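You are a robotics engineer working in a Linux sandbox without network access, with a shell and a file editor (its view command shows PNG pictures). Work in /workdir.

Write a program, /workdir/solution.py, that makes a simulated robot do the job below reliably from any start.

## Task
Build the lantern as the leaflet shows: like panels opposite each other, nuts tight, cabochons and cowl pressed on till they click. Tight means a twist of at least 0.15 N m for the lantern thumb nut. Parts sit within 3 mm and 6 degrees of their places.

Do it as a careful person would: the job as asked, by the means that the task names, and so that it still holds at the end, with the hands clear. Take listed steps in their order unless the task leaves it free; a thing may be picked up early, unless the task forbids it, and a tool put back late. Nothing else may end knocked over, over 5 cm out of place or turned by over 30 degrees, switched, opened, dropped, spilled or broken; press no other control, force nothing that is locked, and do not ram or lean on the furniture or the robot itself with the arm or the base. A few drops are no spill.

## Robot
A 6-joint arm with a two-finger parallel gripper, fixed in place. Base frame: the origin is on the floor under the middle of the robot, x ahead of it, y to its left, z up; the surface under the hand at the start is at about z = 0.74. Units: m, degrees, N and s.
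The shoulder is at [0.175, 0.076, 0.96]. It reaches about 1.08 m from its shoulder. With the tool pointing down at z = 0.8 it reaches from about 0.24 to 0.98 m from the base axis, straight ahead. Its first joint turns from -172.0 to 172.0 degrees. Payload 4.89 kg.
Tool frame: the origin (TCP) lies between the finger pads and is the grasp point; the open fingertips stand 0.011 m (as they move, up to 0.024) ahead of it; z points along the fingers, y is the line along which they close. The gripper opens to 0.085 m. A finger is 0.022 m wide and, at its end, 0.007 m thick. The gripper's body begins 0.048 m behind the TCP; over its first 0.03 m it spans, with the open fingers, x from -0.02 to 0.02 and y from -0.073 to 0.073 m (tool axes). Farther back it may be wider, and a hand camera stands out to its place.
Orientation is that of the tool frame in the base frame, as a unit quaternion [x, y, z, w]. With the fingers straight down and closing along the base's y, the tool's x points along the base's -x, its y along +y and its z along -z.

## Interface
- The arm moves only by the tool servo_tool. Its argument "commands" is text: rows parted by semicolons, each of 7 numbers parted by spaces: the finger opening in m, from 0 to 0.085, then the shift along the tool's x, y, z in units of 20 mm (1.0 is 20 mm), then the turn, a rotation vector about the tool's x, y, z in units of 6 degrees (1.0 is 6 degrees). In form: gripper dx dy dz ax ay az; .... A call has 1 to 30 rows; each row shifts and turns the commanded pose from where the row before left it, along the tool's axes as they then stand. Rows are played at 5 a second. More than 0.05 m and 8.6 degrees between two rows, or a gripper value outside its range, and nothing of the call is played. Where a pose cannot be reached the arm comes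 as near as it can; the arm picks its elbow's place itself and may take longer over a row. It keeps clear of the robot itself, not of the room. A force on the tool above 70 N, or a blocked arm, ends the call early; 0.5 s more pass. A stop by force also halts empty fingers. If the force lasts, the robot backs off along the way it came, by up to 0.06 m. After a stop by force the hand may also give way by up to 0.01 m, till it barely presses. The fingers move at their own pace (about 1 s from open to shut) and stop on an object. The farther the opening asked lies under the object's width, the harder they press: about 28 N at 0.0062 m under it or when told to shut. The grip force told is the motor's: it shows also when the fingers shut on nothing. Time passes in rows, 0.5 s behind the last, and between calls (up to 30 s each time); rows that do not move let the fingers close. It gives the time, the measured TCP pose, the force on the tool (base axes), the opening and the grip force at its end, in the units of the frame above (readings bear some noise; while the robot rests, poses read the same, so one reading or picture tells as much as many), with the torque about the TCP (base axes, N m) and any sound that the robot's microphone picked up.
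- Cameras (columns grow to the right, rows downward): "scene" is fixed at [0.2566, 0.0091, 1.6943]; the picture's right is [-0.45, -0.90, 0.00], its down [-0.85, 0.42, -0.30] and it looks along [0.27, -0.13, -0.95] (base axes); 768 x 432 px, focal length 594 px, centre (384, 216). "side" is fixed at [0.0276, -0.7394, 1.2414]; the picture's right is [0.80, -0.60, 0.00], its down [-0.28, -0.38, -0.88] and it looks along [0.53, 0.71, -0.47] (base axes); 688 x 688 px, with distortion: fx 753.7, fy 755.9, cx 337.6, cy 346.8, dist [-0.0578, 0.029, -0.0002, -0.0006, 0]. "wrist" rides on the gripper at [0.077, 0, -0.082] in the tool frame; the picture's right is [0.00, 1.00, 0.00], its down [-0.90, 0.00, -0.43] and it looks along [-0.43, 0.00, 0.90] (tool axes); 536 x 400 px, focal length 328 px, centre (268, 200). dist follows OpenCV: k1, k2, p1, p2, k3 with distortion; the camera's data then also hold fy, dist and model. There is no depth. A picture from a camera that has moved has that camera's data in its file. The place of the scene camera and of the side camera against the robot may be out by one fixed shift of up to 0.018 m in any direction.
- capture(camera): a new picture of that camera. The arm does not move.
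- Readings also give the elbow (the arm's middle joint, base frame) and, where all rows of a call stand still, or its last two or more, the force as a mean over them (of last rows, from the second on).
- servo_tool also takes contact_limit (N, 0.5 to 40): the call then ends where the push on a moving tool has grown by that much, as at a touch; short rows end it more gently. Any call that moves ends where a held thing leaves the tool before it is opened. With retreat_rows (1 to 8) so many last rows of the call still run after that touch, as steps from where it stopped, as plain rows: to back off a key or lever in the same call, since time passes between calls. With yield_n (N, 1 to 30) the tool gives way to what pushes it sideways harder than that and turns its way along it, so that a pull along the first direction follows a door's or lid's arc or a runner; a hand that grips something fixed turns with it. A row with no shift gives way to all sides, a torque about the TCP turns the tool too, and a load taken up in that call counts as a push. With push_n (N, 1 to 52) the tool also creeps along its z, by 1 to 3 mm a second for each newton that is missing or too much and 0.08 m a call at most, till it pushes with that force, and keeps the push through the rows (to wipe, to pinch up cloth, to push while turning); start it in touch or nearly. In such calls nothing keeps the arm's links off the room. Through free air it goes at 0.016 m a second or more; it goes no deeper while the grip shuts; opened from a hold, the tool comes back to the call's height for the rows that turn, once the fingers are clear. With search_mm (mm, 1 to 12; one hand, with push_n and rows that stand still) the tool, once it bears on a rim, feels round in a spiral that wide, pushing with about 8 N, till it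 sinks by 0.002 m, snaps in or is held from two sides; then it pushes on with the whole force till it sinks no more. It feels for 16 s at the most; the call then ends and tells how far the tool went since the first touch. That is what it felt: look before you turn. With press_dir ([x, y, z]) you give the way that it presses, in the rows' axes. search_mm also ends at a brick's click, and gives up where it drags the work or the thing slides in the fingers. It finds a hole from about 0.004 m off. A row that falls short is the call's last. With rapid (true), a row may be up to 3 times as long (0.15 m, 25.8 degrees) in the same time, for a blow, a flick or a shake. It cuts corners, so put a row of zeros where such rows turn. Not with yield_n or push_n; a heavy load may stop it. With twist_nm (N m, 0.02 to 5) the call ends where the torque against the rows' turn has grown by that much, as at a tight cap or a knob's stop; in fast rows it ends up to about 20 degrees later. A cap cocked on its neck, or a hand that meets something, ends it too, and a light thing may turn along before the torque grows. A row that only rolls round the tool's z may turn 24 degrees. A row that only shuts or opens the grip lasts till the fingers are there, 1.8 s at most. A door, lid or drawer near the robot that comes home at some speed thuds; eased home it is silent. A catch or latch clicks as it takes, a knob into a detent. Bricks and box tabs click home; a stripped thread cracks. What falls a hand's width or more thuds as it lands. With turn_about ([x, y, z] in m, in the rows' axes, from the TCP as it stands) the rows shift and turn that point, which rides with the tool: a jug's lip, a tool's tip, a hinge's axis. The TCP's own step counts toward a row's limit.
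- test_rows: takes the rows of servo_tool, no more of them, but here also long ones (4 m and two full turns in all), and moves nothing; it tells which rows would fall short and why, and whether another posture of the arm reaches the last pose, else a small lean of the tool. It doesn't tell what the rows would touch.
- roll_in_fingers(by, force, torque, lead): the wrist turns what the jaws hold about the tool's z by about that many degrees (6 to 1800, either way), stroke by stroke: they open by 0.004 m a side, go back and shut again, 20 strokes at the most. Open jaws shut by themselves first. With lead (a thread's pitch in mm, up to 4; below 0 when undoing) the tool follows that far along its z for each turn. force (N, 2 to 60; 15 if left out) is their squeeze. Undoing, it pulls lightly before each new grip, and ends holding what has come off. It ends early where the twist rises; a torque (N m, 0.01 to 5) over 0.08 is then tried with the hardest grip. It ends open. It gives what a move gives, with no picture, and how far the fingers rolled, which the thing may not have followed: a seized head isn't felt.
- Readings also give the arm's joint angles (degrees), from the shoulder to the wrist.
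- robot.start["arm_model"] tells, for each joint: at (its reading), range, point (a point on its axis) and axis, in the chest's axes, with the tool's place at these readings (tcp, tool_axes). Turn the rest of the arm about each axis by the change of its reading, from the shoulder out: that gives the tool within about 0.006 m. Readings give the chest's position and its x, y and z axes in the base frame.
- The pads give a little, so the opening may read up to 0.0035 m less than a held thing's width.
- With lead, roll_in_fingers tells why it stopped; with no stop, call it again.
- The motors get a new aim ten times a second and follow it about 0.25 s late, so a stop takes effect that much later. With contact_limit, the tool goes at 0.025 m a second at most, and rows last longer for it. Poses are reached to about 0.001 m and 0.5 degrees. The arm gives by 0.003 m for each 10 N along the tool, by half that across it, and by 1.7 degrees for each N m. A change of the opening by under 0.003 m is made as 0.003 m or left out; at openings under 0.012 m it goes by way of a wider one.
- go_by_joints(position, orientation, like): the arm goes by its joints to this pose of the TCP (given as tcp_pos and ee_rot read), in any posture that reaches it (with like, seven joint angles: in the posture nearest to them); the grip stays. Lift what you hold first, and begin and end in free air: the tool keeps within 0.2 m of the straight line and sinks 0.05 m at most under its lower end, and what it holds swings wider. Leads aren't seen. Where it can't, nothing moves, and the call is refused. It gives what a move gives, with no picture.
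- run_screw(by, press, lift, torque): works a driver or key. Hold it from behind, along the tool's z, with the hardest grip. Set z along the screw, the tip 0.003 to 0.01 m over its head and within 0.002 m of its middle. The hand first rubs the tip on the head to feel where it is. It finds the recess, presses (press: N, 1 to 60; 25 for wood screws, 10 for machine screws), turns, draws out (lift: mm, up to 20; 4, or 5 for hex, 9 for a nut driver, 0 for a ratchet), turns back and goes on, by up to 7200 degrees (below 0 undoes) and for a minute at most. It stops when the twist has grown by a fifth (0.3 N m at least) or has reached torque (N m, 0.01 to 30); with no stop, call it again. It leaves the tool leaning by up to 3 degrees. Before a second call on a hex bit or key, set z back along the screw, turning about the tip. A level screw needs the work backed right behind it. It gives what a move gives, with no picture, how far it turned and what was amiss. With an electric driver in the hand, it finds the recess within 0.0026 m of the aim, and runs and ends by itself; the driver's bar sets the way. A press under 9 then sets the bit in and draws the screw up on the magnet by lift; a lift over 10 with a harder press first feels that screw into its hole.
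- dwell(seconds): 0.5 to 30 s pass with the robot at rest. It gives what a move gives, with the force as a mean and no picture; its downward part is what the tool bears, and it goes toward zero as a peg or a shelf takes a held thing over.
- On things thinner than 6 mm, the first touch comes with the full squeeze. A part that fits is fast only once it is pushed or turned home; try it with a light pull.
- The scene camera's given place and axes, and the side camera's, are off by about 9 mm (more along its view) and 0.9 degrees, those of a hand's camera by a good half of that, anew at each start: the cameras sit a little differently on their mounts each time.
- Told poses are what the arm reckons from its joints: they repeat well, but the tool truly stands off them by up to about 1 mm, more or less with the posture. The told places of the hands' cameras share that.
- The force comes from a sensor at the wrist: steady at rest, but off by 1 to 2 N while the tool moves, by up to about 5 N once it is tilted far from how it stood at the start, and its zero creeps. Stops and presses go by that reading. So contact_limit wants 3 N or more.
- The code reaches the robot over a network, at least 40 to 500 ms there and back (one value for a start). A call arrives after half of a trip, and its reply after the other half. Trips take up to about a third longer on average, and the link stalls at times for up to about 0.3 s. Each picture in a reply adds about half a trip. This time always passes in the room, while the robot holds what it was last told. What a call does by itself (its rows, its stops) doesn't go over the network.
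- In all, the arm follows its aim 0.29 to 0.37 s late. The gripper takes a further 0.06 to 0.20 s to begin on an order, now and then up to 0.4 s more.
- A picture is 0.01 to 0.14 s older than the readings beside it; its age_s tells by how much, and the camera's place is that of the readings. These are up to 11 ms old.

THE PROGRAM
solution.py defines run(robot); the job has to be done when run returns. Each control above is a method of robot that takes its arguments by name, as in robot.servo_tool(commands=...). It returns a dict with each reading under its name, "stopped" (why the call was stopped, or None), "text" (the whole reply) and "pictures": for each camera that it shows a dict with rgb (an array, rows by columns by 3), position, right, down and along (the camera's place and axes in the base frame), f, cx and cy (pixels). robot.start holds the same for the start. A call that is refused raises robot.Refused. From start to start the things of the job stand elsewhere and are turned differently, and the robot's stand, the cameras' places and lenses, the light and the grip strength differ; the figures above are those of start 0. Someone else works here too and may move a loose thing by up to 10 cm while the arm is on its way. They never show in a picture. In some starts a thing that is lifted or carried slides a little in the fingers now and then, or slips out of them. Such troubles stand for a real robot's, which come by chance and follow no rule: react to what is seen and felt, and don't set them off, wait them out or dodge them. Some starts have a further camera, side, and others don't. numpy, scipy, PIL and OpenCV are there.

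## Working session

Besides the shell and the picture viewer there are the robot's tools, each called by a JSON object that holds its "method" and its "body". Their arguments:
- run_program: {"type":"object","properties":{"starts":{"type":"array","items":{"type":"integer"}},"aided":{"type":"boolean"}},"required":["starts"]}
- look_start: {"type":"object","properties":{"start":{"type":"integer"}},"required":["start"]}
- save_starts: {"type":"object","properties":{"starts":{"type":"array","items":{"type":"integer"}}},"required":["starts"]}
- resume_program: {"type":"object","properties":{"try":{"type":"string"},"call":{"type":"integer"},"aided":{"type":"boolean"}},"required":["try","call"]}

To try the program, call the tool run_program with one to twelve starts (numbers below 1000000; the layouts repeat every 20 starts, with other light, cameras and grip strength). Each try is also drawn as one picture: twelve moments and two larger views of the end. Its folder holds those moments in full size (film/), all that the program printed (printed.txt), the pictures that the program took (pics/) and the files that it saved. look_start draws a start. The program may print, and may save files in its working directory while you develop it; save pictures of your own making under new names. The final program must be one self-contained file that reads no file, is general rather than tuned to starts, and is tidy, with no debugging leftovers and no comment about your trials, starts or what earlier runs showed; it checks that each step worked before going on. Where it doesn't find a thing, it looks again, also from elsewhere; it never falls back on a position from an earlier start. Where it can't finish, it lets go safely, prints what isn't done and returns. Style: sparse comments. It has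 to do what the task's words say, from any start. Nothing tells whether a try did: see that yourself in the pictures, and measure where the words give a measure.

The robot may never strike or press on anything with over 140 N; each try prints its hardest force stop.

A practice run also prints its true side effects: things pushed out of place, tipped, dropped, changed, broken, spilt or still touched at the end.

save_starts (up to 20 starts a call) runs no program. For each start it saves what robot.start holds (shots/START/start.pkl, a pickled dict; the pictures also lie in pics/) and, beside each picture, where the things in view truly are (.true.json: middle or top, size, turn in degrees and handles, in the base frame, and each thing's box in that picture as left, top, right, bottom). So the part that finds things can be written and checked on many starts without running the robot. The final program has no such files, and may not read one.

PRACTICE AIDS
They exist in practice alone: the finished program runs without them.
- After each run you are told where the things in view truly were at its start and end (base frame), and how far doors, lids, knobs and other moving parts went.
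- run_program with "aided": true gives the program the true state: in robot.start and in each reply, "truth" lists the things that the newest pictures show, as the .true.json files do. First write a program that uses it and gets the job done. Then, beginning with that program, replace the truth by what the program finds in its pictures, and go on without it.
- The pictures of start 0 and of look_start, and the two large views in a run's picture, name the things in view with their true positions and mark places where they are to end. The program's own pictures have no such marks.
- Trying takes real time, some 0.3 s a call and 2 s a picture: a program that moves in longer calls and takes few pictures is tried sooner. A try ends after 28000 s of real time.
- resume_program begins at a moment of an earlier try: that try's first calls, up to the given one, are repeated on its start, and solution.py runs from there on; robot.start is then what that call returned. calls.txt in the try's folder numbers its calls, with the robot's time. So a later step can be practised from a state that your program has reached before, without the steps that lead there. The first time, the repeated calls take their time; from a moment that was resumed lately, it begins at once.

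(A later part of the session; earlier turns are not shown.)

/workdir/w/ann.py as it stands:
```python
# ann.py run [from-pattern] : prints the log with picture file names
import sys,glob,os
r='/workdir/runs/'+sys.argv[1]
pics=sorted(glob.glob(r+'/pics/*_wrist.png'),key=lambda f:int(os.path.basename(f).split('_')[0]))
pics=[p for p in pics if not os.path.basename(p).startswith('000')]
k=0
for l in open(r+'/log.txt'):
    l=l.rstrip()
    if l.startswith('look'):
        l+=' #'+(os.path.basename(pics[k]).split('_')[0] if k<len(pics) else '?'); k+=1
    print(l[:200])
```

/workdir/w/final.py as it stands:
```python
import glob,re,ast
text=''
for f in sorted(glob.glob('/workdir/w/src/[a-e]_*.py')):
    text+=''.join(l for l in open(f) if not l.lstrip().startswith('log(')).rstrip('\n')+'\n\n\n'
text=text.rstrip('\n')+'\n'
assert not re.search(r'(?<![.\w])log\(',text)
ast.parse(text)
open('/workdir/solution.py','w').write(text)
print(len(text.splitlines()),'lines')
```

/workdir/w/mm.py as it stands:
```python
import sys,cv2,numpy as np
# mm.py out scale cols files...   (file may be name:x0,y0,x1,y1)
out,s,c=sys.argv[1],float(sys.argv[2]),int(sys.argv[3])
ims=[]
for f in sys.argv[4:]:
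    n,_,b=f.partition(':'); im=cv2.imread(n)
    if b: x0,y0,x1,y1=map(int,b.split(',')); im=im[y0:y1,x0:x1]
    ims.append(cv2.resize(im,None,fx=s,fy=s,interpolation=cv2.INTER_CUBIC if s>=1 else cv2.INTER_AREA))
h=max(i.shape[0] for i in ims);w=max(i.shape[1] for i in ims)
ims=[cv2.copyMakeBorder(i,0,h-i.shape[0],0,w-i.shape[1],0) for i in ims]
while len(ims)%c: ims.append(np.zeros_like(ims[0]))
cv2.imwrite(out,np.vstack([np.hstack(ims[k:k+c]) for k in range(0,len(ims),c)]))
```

{"method": "resume_program", "body": {"try": "060_start89", "call": 150}}

```text
start 89: the program ran to its end; ended at 511 s after 67 calls; force stops 0; side effects: none; picture: runs/063_start89/film.png
truly, at the start (base frame, m): lantern base middle [0.543, -0.076, 0.796], turned -111.0 degrees; grooved post middle [0.579, 0.243, 0.788], turned -97.0 degrees; grooved post middle [0.572, 0.19, 0.788], turned -97.0 degrees; grooved post middle [0.565, 0.136, 0.788], turned -97.0 degrees; grooved post middle [0.559, 0.082, 0.788], turned -97.0 degrees; brass lantern panel middle [0.427, 0.238, 0.785], turned -97.0 degrees; brass lantern panel middle [0.483, 0.116, 0.785], turned -97.0 degrees; copper lantern panel middle [0.413, 0.125, 0.785], turned -97.0 degrees; copper lantern panel middle [0.497, 0.229, 0.785], turned -97.0 degrees; candle cup middle [0.542, -0.383, 0.754], turned -87.0 degrees; tea light middle [0.61, -0.364, 0.762], turned -32.0 degrees; lantern roof middle [0.582, -0.255, 0.765], turned -87.0 degrees; lantern thumb nut middle [0.472, -0.197, 0.761], turned -151.0 degrees; resin cabochon middle [0.441, -0.336, 0.762], turned 81.0 degrees; lantern thumb nut middle [0.473, -0.266, 0.761], turned -87.0 degrees; resin cabochon middle [0.409, -0.313,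 0.762], turned -87.0 degrees
truly, at the end (base frame, m): lantern base middle [0.543, -0.076, 0.796], turned -111.0 degrees; grooved post middle [0.579, 0.243, 0.788], turned -97.0 degrees; grooved post middle [0.572, 0.19, 0.788], turned -97.0 degrees; grooved post middle [0.565, 0.136, 0.788], turned -97.0 degrees; grooved post middle [0.559, 0.082, 0.788], turned -97.0 degrees; brass lantern panel middle [0.427, 0.238, 0.785], turned -97.0 degrees; brass lantern panel middle [0.483, 0.116, 0.785], turned -97.0 degrees; copper lantern panel middle [0.413, 0.125, 0.785], turned -97.0 degrees; copper lantern panel middle [0.497, 0.229, 0.785], turned -97.0 degrees; candle cup middle [0.543, -0.076, 0.776], turned -97.0 degrees; tea light middle [0.542, -0.076, 0.786], turned 172.0 degrees; lantern roof middle [0.582, -0.255, 0.765], turned -87.0 degrees; lantern thumb nut middle [0.472, -0.197, 0.761], turned -151.0 degrees; resin cabochon middle [0.441, -0.336, 0.762], turned 81.0 degrees; lantern thumb nut middle [0.473, -0.266, 0.761], turned -87.0 degrees; resin cabochon middle [0.409, -0.313, 0.762], turned -87.0 degrees
Stopped no tea light was found
```

```bash
cd /workdir/w; grep -n capture ../runs/060_start89/calls.txt | sed -n '28,40p' | cut -c1-100; python ann.py 060_start89 | grep '^look' | sed -n '28,40p'
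```

```text
83:83 195.5 s capture
94:94 216.2 s capture
96:96 219.8 s capture
98:98 223.2 s capture
100:100 226.7 s capture
102:102 229.9 s capture
104:104 233.5 s capture
119:119 263.1 s capture
121:121 266.8 s capture
123:123 270.2 s capture
125:125 276.7 s capture
128:128 283.8 s capture
135:135 296.5 s capture
look 49.6 #104
look 84.8 #117
look 84.8 #119
look 84.8 #121
look 84.8 #124
look 84.8 #126
look 84.8 #128
look 85.3 #145
look 85.3 #148
look 85.3 #150
look 50.0 #152
look 50.0 #156
look 37.2 #163
```

{"method": "resume_program", "body": {"try": "060_start89", "call": 123}}

```text
start 89: the program ran to its end; ended at 463 s after 89 calls; force stops 0; side effects: none; picture: runs/064_start89/film.png
truly, at the start (base frame, m): lantern base middle [0.543, -0.076, 0.796], turned -111.0 degrees; grooved post middle [0.579, 0.243, 0.788], turned -97.0 degrees; grooved post middle [0.572, 0.19, 0.788], turned -97.0 degrees; grooved post middle [0.565, 0.136, 0.788], turned -97.0 degrees; grooved post middle [0.559, 0.082, 0.788], turned -97.0 degrees; brass lantern panel middle [0.427, 0.238, 0.785], turned -97.0 degrees; brass lantern panel middle [0.483, 0.116, 0.785], turned -97.0 degrees; copper lantern panel middle [0.413, 0.125, 0.785], turned -97.0 degrees; copper lantern panel middle [0.497, 0.229, 0.785], turned -97.0 degrees; candle cup middle [0.542, -0.383, 0.754], turned -87.0 degrees; tea light middle [0.61, -0.364, 0.762], turned -32.0 degrees; lantern roof middle [0.582, -0.255, 0.765], turned -87.0 degrees; lantern thumb nut middle [0.472, -0.197, 0.761], turned -151.0 degrees; resin cabochon middle [0.441, -0.336, 0.762], turned 81.0 degrees; lantern thumb nut middle [0.473, -0.266, 0.761], turned -87.0 degrees; resin cabochon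 middle [0.409, -0.313, 0.762], turned -87.0 degrees
truly, at the end (base frame, m): lantern base middle [0.543, -0.076, 0.796], turned -111.0 degrees; grooved post middle [0.579, 0.243, 0.788], turned -97.0 degrees; grooved post middle [0.572, 0.19, 0.788], turned -97.0 degrees; grooved post middle [0.565, 0.136, 0.788], turned -97.0 degrees; grooved post middle [0.559, 0.082, 0.788], turned -97.0 degrees; brass lantern panel middle [0.427, 0.238, 0.785], turned -97.0 degrees; brass lantern panel middle [0.483, 0.116, 0.785], turned -97.0 degrees; copper lantern panel middle [0.413, 0.125, 0.785], turned -97.0 degrees; copper lantern panel middle [0.497, 0.229, 0.785], turned -97.0 degrees; candle cup middle [0.543, -0.076, 0.776], turned -96.0 degrees; tea light middle [0.544, -0.076, 0.786], turned -91.0 degrees; lantern roof middle [0.582, -0.255, 0.765], turned -87.0 degrees; lantern thumb nut middle [0.472, -0.197, 0.761], turned -151.0 degrees; resin cabochon middle [0.441, -0.336, 0.762], turned 81.0 degrees; lantern thumb nut middle [0.473, -0.266, 0.761], turned -87.0 degrees; resin cabochon middle [0.409, -0.313, 0.762], turned -87.0 degrees
```

```bash
cd /workdir/w; python ann.py 064_start89 | grep -vE '^look|^  turning|lantern' | cut -c1-140 | head -40; ls ../runs/064_start89/pics/*wrist.png | tail -3 | xargs python mm.py m0.png 0.7 3
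```

```text
  wick [1.73 2.54 1.73]
  found light [ 543.31 -211.49  771.26] 180 0.83 True
  wick [2.89 1.82 1.69]
  close look [ 543.46 -211.63  763.26] 180.0 [ 0.  0. -1.] 0.81
  at grasp [-0.24 -0.17 -0.28] [ -0.11 -45.03] 45
  set down [ 396.17 -114.67  759.09] [-120.   45.] [0.03 0.06 0.37] 38.0
  found light [ 401.09 -100.27  759.15] 89 0.55 True
  close look [ 397.13 -107.18  759.29] 88.91 [-0.01  1.    0.02] 0.53
  at grasp [-0.03 -0.32 -0.29] [-120.45   -8.94] 45
  set down [416.41   2.53 745.73] [-120.   66.] [1.56 0.43 0.58] 37.6
  wick []
  found light [417.21   3.74 740.1 ] 0 0.74 True
  confirm light [417.13   3.87 740.21] [-0.08  0.13  0.11] 0.0 0.0 0.73
  wick [34.97]
  confirm light [417.46   3.94 740.82] [0.33 0.07 0.61] 0.0 0.0 0.74
  wick [35.66 43.96]
  at grasp [-0.26  0.36  0.09] [-15.17  -0.13] 50
  held [-0.3   0.   32.78] 38.0 37.9
  hold 0.64 0.0 0.64
  over [ 0.2  -0.38 13.65] [-20.75   0.  ]
  lowered 0.8 [ 0.6  -0.19] [-0.6 -0.2  1.7] stopped in row 12: the force on the tool changed b
  in place 0.5 0.83 0.83
```

View /workdir/w/m0.png

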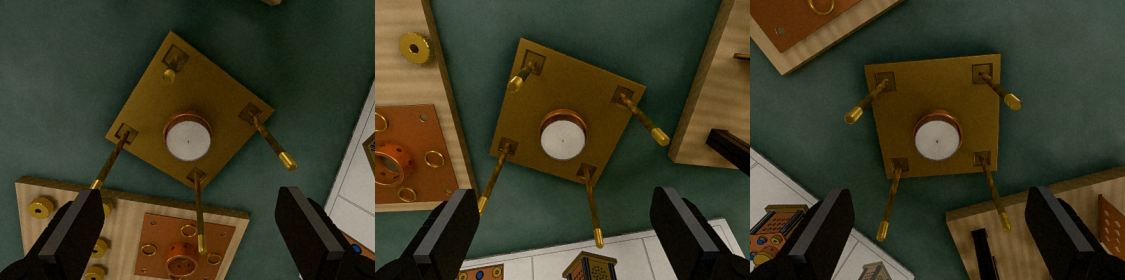

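```bash
cd /workdir/w; cp -r src src_064; python final.py; python lint.py; awk 'length>120 {print FILENAME": "FNR": "length}' ../solution.py; grep -n "tool_angles\|log(" ../solution.py; cd ..; python -c "import solution"; rm -rf __pycache__; sed -n 1,30p solution.py
```

```text
2101 lines
attrs never read set()
287:    red, blue, light = np.log(r / g), np.log(b / g), np.maximum(np.maximum(r, g), b)
"""Builds the lantern kit, guided by the wrist camera and the wrist force.

Lengths are in mm, angles in degrees and forces in N, except at the robot's interface.
"""
from collections import namedtuple
from copy import copy
from functools import cache, cached_property
from itertools import islice, product, takewhile

import cv2
import numpy as np
from scipy.ndimage import grey_erosion
from scipy.optimize import least_squares
from scipy.spatial import ConvexHull
from scipy.spatial.transform import Rotation
from scipy.stats import siegelslopes

UP = np.array([0.0, 0.0, 1.0])
CORNERS = np.array([(1, 1), (-1, 1), (-1, -1), (1, -1)], float)
SIDES = np.array([(1, 0), (0, 1), (-1, 0), (0, -1)], float)


def turn(axis, angle):
    return Rotation.from_euler(axis, angle, degrees=True).as_matrix()


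def twist(vector):
    return Rotation.from_rotvec(vector, degrees=True).as_matrix()
```

```bash
cd /workdir/w; cp ../solution.py final_065.py
```

```text
(no output)
```

{"method": "run_program", "body": {"starts": [95,96,97,98,99,100,101,102,103,104,105,106]}}

```text
start 95: the program ran to its end; ended at 1656 s after 544 calls; force stops 0; side effects: none; picture: runs/065_start95/film.png
truly, at the start (base frame, m): lantern base middle [0.567, -0.223, 0.796], turned 1.0 degrees; grooved post middle [0.606, 0.096, 0.788], turned -90.0 degrees; grooved post middle [0.606, 0.042, 0.788], turned -90.0 degrees; grooved post middle [0.606, -0.012, 0.788], turned -90.0 degrees; grooved post middle [0.606, -0.066, 0.788], turned -90.0 degrees; brass lantern panel middle [0.456, 0.072, 0.785], turned -90.0 degrees; brass lantern panel middle [0.526, -0.042, 0.785], turned -90.0 degrees; copper lantern panel middle [0.456, -0.042, 0.785], turned -90.0 degrees; copper lantern panel middle [0.526, 0.072, 0.785], turned -90.0 degrees; candle cup middle [0.543, -0.525, 0.754], turned -87.0 degrees; tea light middle [0.624, -0.494, 0.762], turned 145.0 degrees; lantern roof middle [0.583, -0.397, 0.765], turned -87.0 degrees; lantern thumb nut middle [0.486, -0.111, 0.75], turned 74.0 degrees; resin cabochon middle [0.407, -0.409, 0.762], turned -87.0 degrees; lantern thumb nut middle [0.473, -0.408, 0.761], turned -87.0 degrees; resin cabochon middle [0.433, -0.455, 0.762], turned 168.0 degrees
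truly, at the end (base frame, m): lantern base middle [0.567, -0.223, 0.796], turned 1.0 degrees; grooved post middle [0.613, -0.268, 0.794], turned -89.0 degrees; grooved post middle [0.523, -0.269, 0.794], turned -90.0 degrees; grooved post middle [0.521, -0.179, 0.794], turned -89.0 degrees; grooved post middle [0.611, -0.177, 0.794], turned -89.0 degrees; brass lantern panel middle [0.522, -0.223, 0.795], turned -89.0 degrees; brass lantern panel middle [0.612, -0.222, 0.795], turned -89.0 degrees; copper lantern panel middle [0.566, -0.178, 0.795], turned -179.0 degrees; copper lantern panel middle [0.568, -0.268, 0.795], turned -179.0 degrees; candle cup middle [0.567, -0.223, 0.776], turned -86.0 degrees; tea light middle [0.566, -0.223, 0.786], turned 146.0 degrees; lantern roof middle [0.567, -0.224, 0.849], turned -89.0 degrees; lantern thumb nut middle [0.612, -0.267, 0.847], turned 64.0 degrees; resin cabochon middle [0.611, -0.223, 0.848], turned -83.0 degrees; lantern thumb nut middle [0.611, -0.177, 0.847], turned -112.0 degrees; resin cabochon middle [0.567, -0.18, 0.848], turned 80.0 degrees
The lantern is built.

start 96: the program ran to its end; ended at 1519 s after 533 calls; force stops 0; side effects: none; picture: runs/065_start96/film.png
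truly, at the start (base frame, m): lantern base middle [0.641, -0.207, 0.796], turned 66.0 degrees; grooved post middle [0.627, 0.095, 0.788], turned -90.0 degrees; grooved post middle [0.628, 0.041, 0.788], turned -90.0 degrees; grooved post middle [0.628, -0.013, 0.788], turned -90.0 degrees; grooved post middle [0.629, -0.067, 0.788], turned -90.0 degrees; brass lantern panel middle [0.478, 0.07, 0.785], turned -90.0 degrees; brass lantern panel middle [0.549, -0.044, 0.785], turned -90.0 degrees; copper lantern panel middle [0.479, -0.044, 0.785], turned -90.0 degrees; copper lantern panel middle [0.548, 0.07, 0.785], turned -90.0 degrees; candle cup middle [0.591, -0.541, 0.754], turned -91.0 degrees; tea light middle [0.669, -0.542, 0.762], turned -91.0 degrees; lantern roof middle [0.638, -0.415, 0.765], turned -91.0 degrees; lantern thumb nut middle [0.529, -0.366, 0.761], turned -91.0 degrees; resin cabochon middle [0.462, -0.416, 0.762], turned -91.0 degrees; lantern thumb nut middle [0.528, -0.42, 0.761], turned -91.0 degrees; resin cabochon middle [0.462, -0.463, 0.762], turned -91.0 degrees
truly, at the end (base frame, m): lantern base middle [0.641, -0.207, 0.796], turned 66.0 degrees; grooved post middle [0.701, -0.185, 0.794], turned -114.0 degrees; grooved post middle [0.664, -0.267, 0.794], turned -114.0 degrees; grooved post middle [0.582, -0.23, 0.794], turned -114.0 degrees; grooved post middle [0.618, -0.148, 0.794], turned -115.0 degrees; brass lantern panel middle [0.623, -0.249, 0.795], turned -24.0 degrees; brass lantern panel middle [0.66, -0.167, 0.795], turned -24.0 degrees; copper lantern panel middle [0.601, -0.189, 0.795], turned -114.0 degrees; copper lantern panel middle [0.682, -0.227, 0.795], turned -114.0 degrees; candle cup middle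 [0.641, -0.208, 0.776], turned -85.0 degrees; tea light middle [0.64, -0.208, 0.786], turned -84.0 degrees; lantern roof middle [0.642, -0.208, 0.849], turned -114.0 degrees; lantern thumb nut middle [0.619, -0.148, 0.847], turned -106.0 degrees; resin cabochon middle [0.66, -0.167, 0.848], turned 6.0 degrees; lantern thumb nut middle [0.582, -0.23, 0.847], turned -128.0 degrees; resin cabochon middle [0.601, -0.189, 0.848], turned -85.0 degrees
The lantern is built.

start 97: the program ran to its end; ended at 1686 s after 486 calls; force stops 0; side effects: none; picture: runs/065_start97/film.png
truly, at the start (base frame, m): lantern base middle [0.62, -0.154, 0.796], turned 175.0 degrees; grooved post middle [0.645, 0.188, 0.788], turned -90.0 degrees; grooved post middle [0.645, 0.134, 0.788], turned -90.0 degrees; grooved post middle [0.645, 0.08, 0.788], turned -90.0 degrees; grooved post middle [0.646, 0.026, 0.788], turned -90.0 degrees; brass lantern panel middle [0.495, 0.164, 0.785], turned -90.0 degrees; brass lantern panel middle [0.566, 0.05, 0.785], turned -90.0 degrees; copper lantern panel middle [0.496, 0.05, 0.785], turned -90.0 degrees; copper lantern panel middle [0.565, 0.164, 0.785], turned -90.0 degrees; candle cup middle [0.592, -0.438, 0.754], turned -90.0 degrees; tea light middle [0.67, -0.438, 0.762], turned -90.0 degrees; lantern roof middle [0.638, -0.312, 0.765], turned -90.0 degrees; lantern thumb nut middle [0.544, -0.259, 0.761], turned -90.0 degrees; resin cabochon middle [0.462, -0.315, 0.762], turned -90.0 degrees; lantern thumb nut middle [0.528, -0.318, 0.761], turned -90.0 degrees; resin cabochon middle [0.462, -0.362, 0.762], turned -90.0 degrees
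truly, at the end (base frame, m): lantern base middle [0.62, -0.154, 0.796], turned 175.0 degrees; grooved post middle [0.669, -0.113, 0.794], turned -95.0 degrees; grooved post middle [0.661, -0.203, 0.794], turned -95.0 degrees; grooved post middle [0.572, -0.195, 0.794], turned -95.0 degrees; grooved post middle [0.579, -0.105, 0.794], turned -95.0 degrees; brass lantern panel middle [0.617, -0.198, 0.795], turned -5.0 degrees; brass lantern panel middle [0.623, -0.109, 0.795], turned -5.0 degrees; copper lantern panel middle [0.575, -0.15, 0.795], turned -94.0 degrees; copper lantern panel middle [0.666, -0.158, 0.795], turned -95.0 degrees; candle cup middle [0.62, -0.154, 0.776], turned -100.0 degrees; tea light middle [0.619, -0.154, 0.786], turned -95.0 degrees; lantern roof middle [0.62, -0.154, 0.849], turned -95.0 degrees; lantern thumb nut middle [0.579, -0.105, 0.847], turned -104.0 degrees; resin cabochon middle [0.624, -0.11, 0.848], turned -5.0 degrees; lantern thumb nut middle [0.571, -0.195, 0.847], turned -133.0 degrees; resin cabochon middle [0.577, -0.15, 0.848], turned -93.0 degrees
Trying again: the cabochon is not where it was
The lantern is built.

start 98: the program ran to its end; ended at 1519 s after 486 calls; force stops 0; side effects: none; picture: runs/065_start98/film.png
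truly, at the start (base frame, m): lantern base middle [0.531, -0.166, 0.796], turned 53.0 degrees; grooved post middle [0.593, 0.144, 0.788], turned -88.0 degrees; grooved post middle [0.595, 0.09, 0.788], turned -88.0 degrees; grooved post middle [0.596, 0.036, 0.788], turned -88.0 degrees; grooved post middle [0.597, -0.018, 0.788], turned -88.0 degrees; brass lantern panel middle [0.444, 0.116, 0.785], turned -88.0 degrees; brass lantern panel middle [0.517, 0.004, 0.785], turned -88.0 degrees; copper lantern panel middle [0.447, 0.002, 0.785], turned -88.0 degrees; copper lantern panel middle [0.514, 0.118, 0.785], turned -88.0 degrees; candle cup middle [0.536, -0.48, 0.754], turned -93.0 degrees; tea light middle [0.614, -0.484, 0.762], turned -93.0 degrees; lantern roof middle [0.588, -0.356, 0.765], turned -93.0 degrees; lantern thumb nut middle [0.481, -0.303, 0.761], turned -93.0 degrees; resin cabochon middle [0.42, -0.359, 0.762], turned -4.0 degrees; lantern thumb nut middle [0.478, -0.356, 0.761], turned -93.0 degrees; resin cabochon middle [0.445, -0.398, 0.762], turned 51.0 degrees
truly, at the end (base frame, m): lantern base middle [0.531, -0.165, 0.796], turned 53.0 degrees; grooved post middle [0.594, -0.157, 0.794], turned -129.0 degrees; grooved post middle [0.54, -0.228, 0.794], turned -126.0 degrees; grooved post middle [0.468, -0.175, 0.794], turned -127.0 degrees; grooved post middle [0.522, -0.103, 0.794], turned -126.0 degrees; brass lantern panel middle [0.504, -0.201, 0.795], turned -37.0 degrees; brass lantern panel middle [0.558, -0.13, 0.795], turned -37.0 degrees; copper lantern panel middle [0.495, -0.139, 0.795], turned -127.0 degrees; copper lantern panel middle [0.567, -0.192, 0.795], turned -127.0 degrees; candle cup middle [0.531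, -0.165, 0.776], turned -101.0 degrees; tea light middle [0.532, -0.165, 0.786], turned -100.0 degrees; lantern roof middle [0.53, -0.165, 0.849], turned -37.0 degrees; lantern thumb nut middle [0.522, -0.102, 0.847], turned -121.0 degrees; resin cabochon middle [0.557, -0.13, 0.848], turned 82.0 degrees; lantern thumb nut middle [0.539, -0.229, 0.847], turned -137.0 degrees; resin cabochon middle [0.495, -0.138, 0.848], turned 39.0 degrees
Trying again: the cabochon is not where it was
The lantern is built.

start 99: the program ran to its end; ended at 1558 s after 473 calls; force stops 0; side effects: none; picture: runs/065_start99/film.png
truly, at the start (base frame, m): lantern base middle [0.512, -0.159, 0.796], turned -19.0 degrees; grooved post middle [0.608, 0.134, 0.788], turned -96.0 degrees; grooved post middle [0.602, 0.08, 0.788], turned -96.0 degrees; grooved post middle [0.596, 0.027, 0.788], turned -96.0 degrees; grooved post middle [0.59, -0.027, 0.788], turned -96.0 degrees; brass lantern panel middle [0.456, 0.127, 0.785], turned -96.0 degrees; brass lantern panel middle [0.513, 0.006, 0.785], turned -96.0 degrees; copper lantern panel middle [0.444, 0.013, 0.785], turned -96.0 degrees; copper lantern panel middle [0.526, 0.119, 0.785], turned -96.0 degrees; candle cup middle [0.538, -0.481, 0.754], turned -91.0 degrees; tea light middle [0.603, -0.483, 0.762], turned -79.0 degrees; lantern roof middle [0.587, -0.356, 0.765], turned -91.0 degrees; lantern thumb nut middle [0.478, -0.306, 0.761], turned -91.0 degrees; resin cabochon middle [0.401, -0.343, 0.762], turned 151.0 degrees; lantern thumb nut middle [0.46, -0.355, 0.761], turned 84.0 degrees; resin cabochon middle [0.41, -0.403, 0.762], turned -91.0 degrees
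truly, at the end (base frame, m): lantern base middle [0.513, -0.159, 0.796], turned -19.0 degrees; grooved post middle [0.57, -0.13, 0.794], turned -109.0 degrees; grooved post middle [0.541, -0.216, 0.794], turned -109.0 degrees; grooved post middle [0.456, -0.187, 0.794], turned -109.0 degrees; grooved post middle [0.485, -0.102, 0.794], turned -109.0 degrees; brass lantern panel middle [0.499, -0.201, 0.795], turned -19.0 degrees; brass lantern panel middle [0.528, -0.116, 0.795], turned -18.0 degrees; copper lantern panel middle [0.47, -0.145, 0.795], turned -109.0 degrees; copper lantern panel middle [0.556, -0.173, 0.795], turned -109.0 degrees; candle cup middle [0.513, -0.159, 0.776], turned -95.0 degrees; tea light middle [0.513, -0.158, 0.786], turned -82.0 degrees; lantern roof middle [0.512, -0.159, 0.849], turned -108.0 degrees; lantern thumb nut middle [0.484, -0.102, 0.847], turned -127.0 degrees; resin cabochon middle [0.526, -0.117, 0.848], turned -122.0 degrees; lantern thumb nut middle [0.456, -0.187, 0.847], turned 44.0 degrees; resin cabochon middle [0.498, -0.201, 0.848], turned -5.0 degrees
The lantern is built.

start 100: the program ran to its end; ended at 1821 s after 597 calls; force stops 0; side effects: none; picture: runs/065_start100/film.png
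truly, at the start (base frame, m): lantern base middle [0.491, -0.145, 0.796], turned -90.0 degrees; grooved post middle [0.556, 0.196, 0.788], turned -90.0 degrees; grooved post middle [0.556, 0.142, 0.788], turned -90.0 degrees; grooved post middle [0.556, 0.088, 0.788], turned -90.0 degrees; grooved post middle [0.556, 0.034, 0.788], turned -90.0 degrees; brass lantern panel middle [0.406, 0.172, 0.785], turned -90.0 degrees; brass lantern panel middle [0.476, 0.058, 0.785], turned -90.0 degrees; copper lantern panel middle [0.406, 0.058, 0.785], turned -90.0 degrees; copper lantern panel middle [0.476, 0.172, 0.785], turned -90.0 degrees; candle cup middle [0.492, -0.438, 0.754], turned -90.0 degrees; tea light middle [0.554, -0.412, 0.762], turned 173.0 degrees; lantern roof middle [0.538, -0.312, 0.765], turned -90.0 degrees; lantern thumb nut middle [0.5, -0.03, 0.747], turned 95.0 degrees; resin cabochon middle [0.392, -0.307, 0.762], turned 124.0 degrees; lantern thumb nut middle [0.428, -0.318, 0.761], turned -90.0 degrees; resin cabochon middle [0.362, -0.362, 0.762], turned -90.0 degrees
truly, at the end (base frame, m): lantern base middle [0.49, -0.146, 0.796], turned -90.0 degrees; grooved post middle [0.536, -0.19, 0.794], turned -90.0 degrees; grooved post middle [0.445, -0.19, 0.794], turned -91.0 degrees; grooved post middle [0.446, -0.1, 0.794], turned -90.0 degrees; grooved post middle [0.536, -0.101, 0.794], turned -90.0 degrees; brass lantern panel middle [0.446, -0.145, 0.795], turned -90.0 degrees; brass lantern panel middle [0.536, -0.145, 0.795], turned -90.0 degrees; copper lantern panel middle [0.491, -0.1, 0.795], turned 180.0 degrees; copper lantern panel middle [0.491, -0.191, 0.795], turned 0.0 degrees; candle cup middle [0.491, -0.146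, 0.776], turned -90.0 degrees; tea light middle [0.491, -0.146, 0.786], turned 172.0 degrees; lantern roof middle [0.491, -0.146, 0.849], turned -90.0 degrees; lantern thumb nut middle [0.536, -0.101, 0.847], turned 93.0 degrees; resin cabochon middle [0.535, -0.147, 0.848], turned 124.0 degrees; lantern thumb nut middle [0.445, -0.191, 0.847], turned -126.0 degrees; resin cabochon middle [0.491, -0.102, 0.848], turned 0.0 degrees
Trying again: stopped in row 6: the held thing left the tool
The lantern is built.

start 101: the program ran to its end; ended at 1573 s after 533 calls; force stops 0; side effects: none; picture: runs/065_start101/film.png
truly, at the start (base frame, m): lantern base middle [0.586, -0.227, 0.796], turned 65.0 degrees; grooved post middle [0.66, 0.095, 0.788], turned -95.0 degrees; grooved post middle [0.655, 0.041, 0.788], turned -95.0 degrees; grooved post middle [0.65, -0.013, 0.788], turned -95.0 degrees; grooved post middle [0.645, -0.067, 0.788], turned -95.0 degrees; brass lantern panel middle [0.508, 0.084, 0.785], turned -95.0 degrees; brass lantern panel middle [0.568, -0.036, 0.785], turned -95.0 degrees; copper lantern panel middle [0.498, -0.03, 0.785], turned -95.0 degrees; copper lantern panel middle [0.578, 0.078, 0.785], turned -95.0 degrees; candle cup middle [0.598, -0.534, 0.754], turned -88.0 degrees; tea light middle [0.676, -0.531, 0.762], turned -88.0 degrees; lantern roof middle [0.639, -0.406, 0.765], turned -88.0 degrees; lantern thumb nut middle [0.528, -0.362, 0.761], turned -88.0 degrees; resin cabochon middle [0.499, -0.457, 0.762], turned -176.0 degrees; lantern thumb nut middle [0.53, -0.416, 0.761], turned -88.0 degrees; resin cabochon middle [0.471, -0.403, 0.762], turned -29.0 degrees
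truly, at the end (base frame, m): lantern base middle [0.586, -0.227, 0.796], turned 65.0 degrees; grooved post middle [0.646, -0.206, 0.794], turned -115.0 degrees; grooved post middle [0.608, -0.287, 0.794], turned -115.0 degrees; grooved post middle [0.526, -0.248, 0.794], turned -116.0 degrees; grooved post middle [0.565, -0.167, 0.794], turned -115.0 degrees; brass lantern panel middle [0.567, -0.268, 0.795], turned -25.0 degrees; brass lantern panel middle [0.605, -0.187, 0.795], turned -25.0 degrees; copper lantern panel middle [0.546, -0.208, 0.795], turned -115.0 degrees; copper lantern panel middle [0.627, -0.247, 0.795], turned -115.0 degrees; candle cup middle [0.586, -0.227, 0.776], turned -83.0 degrees; tea light middle [0.585, -0.227, 0.786], turned -83.0 degrees; lantern roof middle [0.586, -0.228, 0.849], turned -115.0 degrees; lantern thumb nut middle [0.564, -0.167, 0.847], turned -130.0 degrees; resin cabochon middle [0.547, -0.209, 0.848], turned -171.0 degrees; lantern thumb nut middle [0.607, -0.287, 0.847], turned -129.0 degrees; resin cabochon middle [0.605, -0.188, 0.848], turned 66.0 degrees
The lantern is built.

start 102: the program ran to its end; ended at 1608 s after 556 calls; force stops 0; side effects: none; picture: runs/065_start102/film.png
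truly, at the start (base frame, m): lantern base middle [0.548, -0.101, 0.796], turned 177.0 degrees; grooved post middle [0.606, 0.196, 0.788], turned -90.0 degrees; grooved post middle [0.606, 0.142, 0.788], turned -90.0 degrees; grooved post middle [0.606, 0.088, 0.788], turned -90.0 degrees; grooved post middle [0.606, 0.034, 0.788], turned -90.0 degrees; brass lantern panel middle [0.456, 0.172, 0.785], turned -90.0 degrees; brass lantern panel middle [0.526, 0.058, 0.785], turned -90.0 degrees; copper lantern panel middle [0.456, 0.058, 0.785], turned -90.0 degrees; copper lantern panel middle [0.526, 0.172, 0.785], turned -90.0 degrees; candle cup middle [0.542, -0.438, 0.754], turned -90.0 degrees; tea light middle [0.612, -0.464, 0.762], turned -25.0 degrees; lantern roof middle [0.588, -0.312, 0.765], turned -90.0 degrees; lantern thumb nut middle [0.473, -0.206, 0.747], turned 40.0 degrees; resin cabochon middle [0.412, -0.315, 0.762], turned -90.0 degrees; lantern thumb nut middle [0.478, -0.318, 0.761], turned -90.0 degrees; resin cabochon middle [0.412, -0.362, 0.762], turned -90.0 degrees
truly, at the end (base frame, m): lantern base middle [0.548, -0.101, 0.796], turned 177.0 degrees; grooved post middle [0.595, -0.058, 0.794], turned -94.0 degrees; grooved post middle [0.59, -0.148, 0.794], turned -93.0 degrees; grooved post middle [0.5, -0.144, 0.794], turned -92.0 degrees; grooved post middle [0.505, -0.054, 0.794], turned -93.0 degrees; brass lantern panel middle [0.545, -0.145, 0.795], turned -3.0 degrees; brass lantern panel middle [0.55, -0.056, 0.795], turned -3.0 degrees; copper lantern panel middle [0.502, -0.099, 0.795], turned -93.0 degrees; copper lantern panel middle [0.592, -0.104, 0.795], turned -93.0 degrees; candle cup middle [0.548,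 -0.101, 0.776], turned -93.0 degrees; tea light middle [0.547, -0.101, 0.786], turned -3.0 degrees; lantern roof middle [0.548, -0.102, 0.849], turned -93.0 degrees; lantern thumb nut middle [0.595, -0.058, 0.847], turned -142.0 degrees; resin cabochon middle [0.55, -0.058, 0.848], turned -1.0 degrees; lantern thumb nut middle [0.59, -0.148, 0.847], turned -118.0 degrees; resin cabochon middle [0.504, -0.099, 0.848], turned -93.0 degrees
Trying again: the tea light is not where it was
The lantern is built.

start 103: the program ran to its end; ended at 1597 s after 524 calls; force stops 0; side effects: none; picture: runs/065_start103/film.png
truly, at the start (base frame, m): lantern base middle [0.624, -0.242, 0.796], turned 88.0 degrees; grooved post middle [0.714, 0.079, 0.788], turned -95.0 degrees; grooved post middle [0.709, 0.026, 0.788], turned -95.0 degrees; grooved post middle [0.704, -0.028, 0.788], turned -95.0 degrees; grooved post middle [0.699, -0.082, 0.788], turned -95.0 degrees; brass lantern panel middle [0.562, 0.069, 0.785], turned -95.0 degrees; brass lantern panel middle [0.621, -0.051, 0.785], turned -95.0 degrees; copper lantern panel middle [0.552, -0.044, 0.785], turned -95.0 degrees; copper lantern panel middle [0.632, 0.063, 0.785], turned -95.0 degrees; candle cup middle [0.637, -0.554, 0.754], turned -91.0 degrees; tea light middle [0.715, -0.555, 0.762], turned -91.0 degrees; lantern roof middle [0.686, -0.429, 0.765], turned -91.0 degrees; lantern thumb nut middle [0.587, -0.368, 0.761], turned 33.0 degrees; resin cabochon middle [0.505, -0.461, 0.762], turned -9.0 degrees; lantern thumb nut middle [0.6, -0.443, 0.761], turned -178.0 degrees; resin cabochon middle [0.558, -0.447, 0.762], turned -126.0 degrees
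truly, at the end (base frame, m): lantern base middle [0.624, -0.242, 0.796], turned 88.0 degrees; grooved post middle [0.671, -0.198, 0.794], turned -92.0 degrees; grooved post middle [0.668, -0.288, 0.794], turned -92.0 degrees; grooved post middle [0.578, -0.286, 0.794], turned -92.0 degrees; grooved post middle [0.581, -0.196, 0.794], turned -92.0 degrees; brass lantern panel middle [0.624, -0.287, 0.795], turned 178.0 degrees; brass lantern panel middle [0.627, -0.197, 0.795], turned 178.0 degrees; copper lantern panel middle [0.58, -0.241, 0.795], turned -92.0 degrees; copper lantern panel middle [0.67, -0.243, 0.795], turned -92.0 degrees; candle cup middle [0.624, -0.242, 0.776], turned -92.0 degrees; tea light middle [0.624, -0.242, 0.786], turned -93.0 degrees; lantern roof middle [0.625, -0.243, 0.849], turned -92.0 degrees; lantern thumb nut middle [0.581, -0.196, 0.847], turned -5.0 degrees; resin cabochon middle [0.581, -0.241, 0.848], turned -11.0 degrees; lantern thumb nut middle [0.578, -0.286, 0.847], turned 143.0 degrees; resin cabochon middle [0.626, -0.199, 0.848], turned -37.0 degrees
Trying again: stopped in row 8: the held thing left the tool
Trying again: stopped in row 5: the held thing left the tool
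Trying again: stopped in row 5: the held thing left the tool
The lantern is built.

start 104: the program ran to its end; ended at 1540 s after 526 calls; force stops 0; side effects: none; picture: runs/065_start104/film.png
truly, at the start (base frame, m): lantern base middle [0.463, -0.089, 0.796], turned 25.0 degrees; grooved post middle [0.578, 0.237, 0.788], turned -91.0 degrees; grooved post middle [0.576, 0.183, 0.788], turned -91.0 degrees; grooved post middle [0.575, 0.129, 0.788], turned -91.0 degrees; grooved post middle [0.574, 0.075, 0.788], turned -91.0 degrees; brass lantern panel middle [0.427, 0.216, 0.785], turned -91.0 degrees; brass lantern panel middle [0.495, 0.1, 0.785], turned -91.0 degrees; copper lantern panel middle [0.425, 0.102, 0.785], turned -91.0 degrees; copper lantern panel middle [0.497, 0.214, 0.785], turned -91.0 degrees; candle cup middle [0.492, -0.388, 0.754], turned -90.0 degrees; tea light middle [0.571, -0.361, 0.762], turned 151.0 degrees; lantern roof middle [0.538, -0.262, 0.765], turned -90.0 degrees; lantern thumb nut middle [0.428, -0.214, 0.761], turned -90.0 degrees; resin cabochon middle [0.362, -0.265, 0.762], turned -90.0 degrees; lantern thumb nut middle [0.428, -0.268, 0.761], turned -90.0 degrees; resin cabochon middle [0.362, -0.312, 0.762], turned -90.0 degrees
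truly, at the end (base frame, m): lantern base middle [0.463, -0.089, 0.796], turned 25.0 degrees; grooved post middle [0.523, -0.11, 0.794], turned -65.0 degrees; grooved post middle [0.441, -0.148, 0.794], turned -67.0 degrees; grooved post middle [0.403, -0.067, 0.794], turned -65.0 degrees; grooved post middle [0.485, -0.029, 0.794], turned -65.0 degrees; brass lantern panel middle [0.423, -0.107, 0.795], turned -65.0 degrees; brass lantern panel middle [0.504, -0.069, 0.795], turned -65.0 degrees; copper lantern panel middle [0.444, -0.047, 0.795], turned -154.0 degrees; copper lantern panel middle [0.483, -0.129, 0.795], turned -154.0 degrees; candle cup middle [0.463, -0.089, 0.776], turned -94.0 degrees; tea light middle [0.463, -0.089, 0.786], turned 147.0 degrees; lantern roof middle [0.464, -0.088, 0.849], turned -65.0 degrees; lantern thumb nut middle [0.485, -0.029, 0.847], turned -141.0 degrees; resin cabochon middle [0.503, -0.069, 0.848], turned -95.0 degrees; lantern thumb nut middle [0.403, -0.067, 0.847], turned -144.0 degrees; resin cabochon middle [0.445, -0.048, 0.848], turned 175.0 degrees
The lantern is built.

start 105: the program ran to its end; ended at 1422 s after 477 calls; force stops 0; side effects: none; picture: runs/065_start105/film.png
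truly, at the start (base frame, m): lantern base middle [0.525, -0.104, 0.796], turned -74.0 degrees; grooved post middle [0.606, 0.196, 0.788], turned -90.0 degrees; grooved post middle [0.606, 0.142, 0.788], turned -90.0 degrees; grooved post middle [0.606, 0.088, 0.788], turned -90.0 degrees; grooved post middle [0.606, 0.034, 0.788], turned -90.0 degrees; brass lantern panel middle [0.456, 0.172, 0.785], turned -90.0 degrees; brass lantern panel middle [0.526, 0.058, 0.785], turned -90.0 degrees; copper lantern panel middle [0.456, 0.058, 0.785], turned -90.0 degrees; copper lantern panel middle [0.526, 0.172, 0.785], turned -90.0 degrees; candle cup middle [0.542, -0.438, 0.754], turned -90.0 degrees; tea light middle [0.62, -0.438, 0.762], turned -90.0 degrees; lantern roof middle [0.588, -0.312, 0.765], turned -90.0 degrees; lantern thumb nut middle [0.478, -0.264, 0.761], turned -90.0 degrees; resin cabochon middle [0.412, -0.315, 0.762], turned -90.0 degrees; lantern thumb nut middle [0.497, -0.362, 0.761], turned 1.0 degrees; resin cabochon middle [0.412, -0.362, 0.762], turned -90.0 degrees
truly, at the end (base frame, m): lantern base middle [0.525, -0.104, 0.796], turned -74.0 degrees; grooved post middle [0.581, -0.135, 0.794], turned -74.0 degrees; grooved post middle [0.495, -0.16, 0.794], turned -74.0 degrees; grooved post middle [0.469, -0.074, 0.794], turned -76.0 degrees; grooved post middle [0.555, -0.049, 0.794], turned -74.0 degrees; brass lantern panel middle [0.481, -0.117, 0.795], turned -74.0 degrees; brass lantern panel middle [0.568, -0.092, 0.795], turned -73.0 degrees; copper lantern panel middle [0.513, -0.062, 0.795], turned -164.0 degrees; copper lantern panel middle [0.538, -0.148, 0.795], turned -164.0 degrees; candle cup middle [0.525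, -0.105, 0.776], turned -89.0 degrees; tea light middle [0.525, -0.105, 0.786], turned -89.0 degrees; lantern roof middle [0.525, -0.104, 0.849], turned -74.0 degrees; lantern thumb nut middle [0.556, -0.049, 0.847], turned -133.0 degrees; resin cabochon middle [0.568, -0.092, 0.848], turned -88.0 degrees; lantern thumb nut middle [0.469, -0.074, 0.847], turned -41.0 degrees; resin cabochon middle [0.513, -0.062, 0.848], turned -178.0 degrees
The lantern is built.

start 106: the program ran to its end; ended at 1433 s after 470 calls; force stops 0; side effects: none; picture: runs/065_start106/film.png
truly, at the start (base frame, m): lantern base middle [0.657, -0.122, 0.796], turned 119.0 degrees; grooved post middle [0.689, 0.183, 0.788], turned -94.0 degrees; grooved post middle [0.686, 0.129, 0.788], turned -94.0 degrees; grooved post middle [0.682, 0.075, 0.788], turned -94.0 degrees; grooved post middle [0.679, 0.021, 0.788], turned -94.0 degrees; brass lantern panel middle [0.538, 0.168, 0.785], turned -94.0 degrees; brass lantern panel middle [0.601, 0.05, 0.785], turned -94.0 degrees; copper lantern panel middle [0.531, 0.054, 0.785], turned -94.0 degrees; copper lantern panel middle [0.608, 0.164, 0.785], turned -94.0 degrees; candle cup middle [0.642, -0.438, 0.754], turned -90.0 degrees; tea light middle [0.72, -0.438, 0.762], turned -90.0 degrees; lantern roof middle [0.688, -0.312, 0.765], turned -90.0 degrees; lantern thumb nut middle [0.578, -0.264, 0.761], turned -90.0 degrees; resin cabochon middle [0.512, -0.315, 0.762], turned -90.0 degrees; lantern thumb nut middle [0.52, -0.466, 0.761], turned 175.0 degrees; resin cabochon middle [0.512, -0.362, 0.762], turned -90.0 degrees
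truly, at the end (base frame, m): lantern base middle [0.657, -0.121, 0.796], turned 119.0 degrees; grooved post middle [0.718, -0.139, 0.794], turned -61.0 degrees; grooved post middle [0.639, -0.183, 0.794], turned -63.0 degrees; grooved post middle [0.596, -0.104, 0.794], turned -62.0 degrees; grooved post middle [0.675, -0.06, 0.794], turned -61.0 degrees; brass lantern panel middle [0.618, -0.143, 0.795], turned -61.0 degrees; brass lantern panel middle [0.697, -0.1, 0.795], turned -61.0 degrees; copper lantern panel middle [0.636, -0.082, 0.795], turned -151.0 degrees; copper lantern panel middle [0.68, -0.161, 0.795], turned -151.0 degrees; candle cup middle [0.657, -0.122, 0.776], turned -91.0 degrees; tea light middle [0.657, -0.122, 0.786], turned -91.0 degrees; lantern roof middle [0.657, -0.12, 0.849], turned -61.0 degrees; lantern thumb nut middle [0.674, -0.06, 0.847], turned -122.0 degrees; resin cabochon middle [0.696, -0.099, 0.848], turned -91.0 degrees; lantern thumb nut middle [0.718, -0.139, 0.847], turned 149.0 degrees; resin cabochon middle [0.618, -0.142, 0.848], turned -92.0 degrees
The lantern is built.
```

```bash
cd /workdir/runs; ls 065_start95 065_start95/film; tail -3 065_start95/calls.txt | cut -c1-200; cd ../w; python - <<'EOF'
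import cv2,glob,os,numpy as np
ims=[]
for s in range(95,107):
    f=sorted(glob.glob(f'/workdir/runs/065_start{s}/pics/*_wrist.png'),key=lambda f:int(os.path.basename(f).split('_')[0]))[-1]
    im=cv2.imread(f); im=cv2.resize(im,(400,300),interpolation=cv2.INTER_AREA); im=np.clip(im*1.35,0,255).astype('u1')
    cv2.putText(im,str(s),(5,22),0,0.8,(255,255,255),2); ims.append(im)
cv2.imwrite('m0.png',np.vstack([np.hstack(ims[i:i+4]) for i in range(0,12,4)]))
EOF
```

```text
065_start95:
calls.txt
film
film.png
pics
printed.txt
solution.py

065_start95/film:
00_0s.png
01_39s.png
02_102s.png
03_149s.png
04_214s.png
05_306s.png
06_386s.png
07_588s.png
08_924s.png
09_1215s.png
10_1431s.png
11_1656s.png
542 1652.2 s capture
543 1653.8 s servo_tool
544 1655.9 s servo_tool
```

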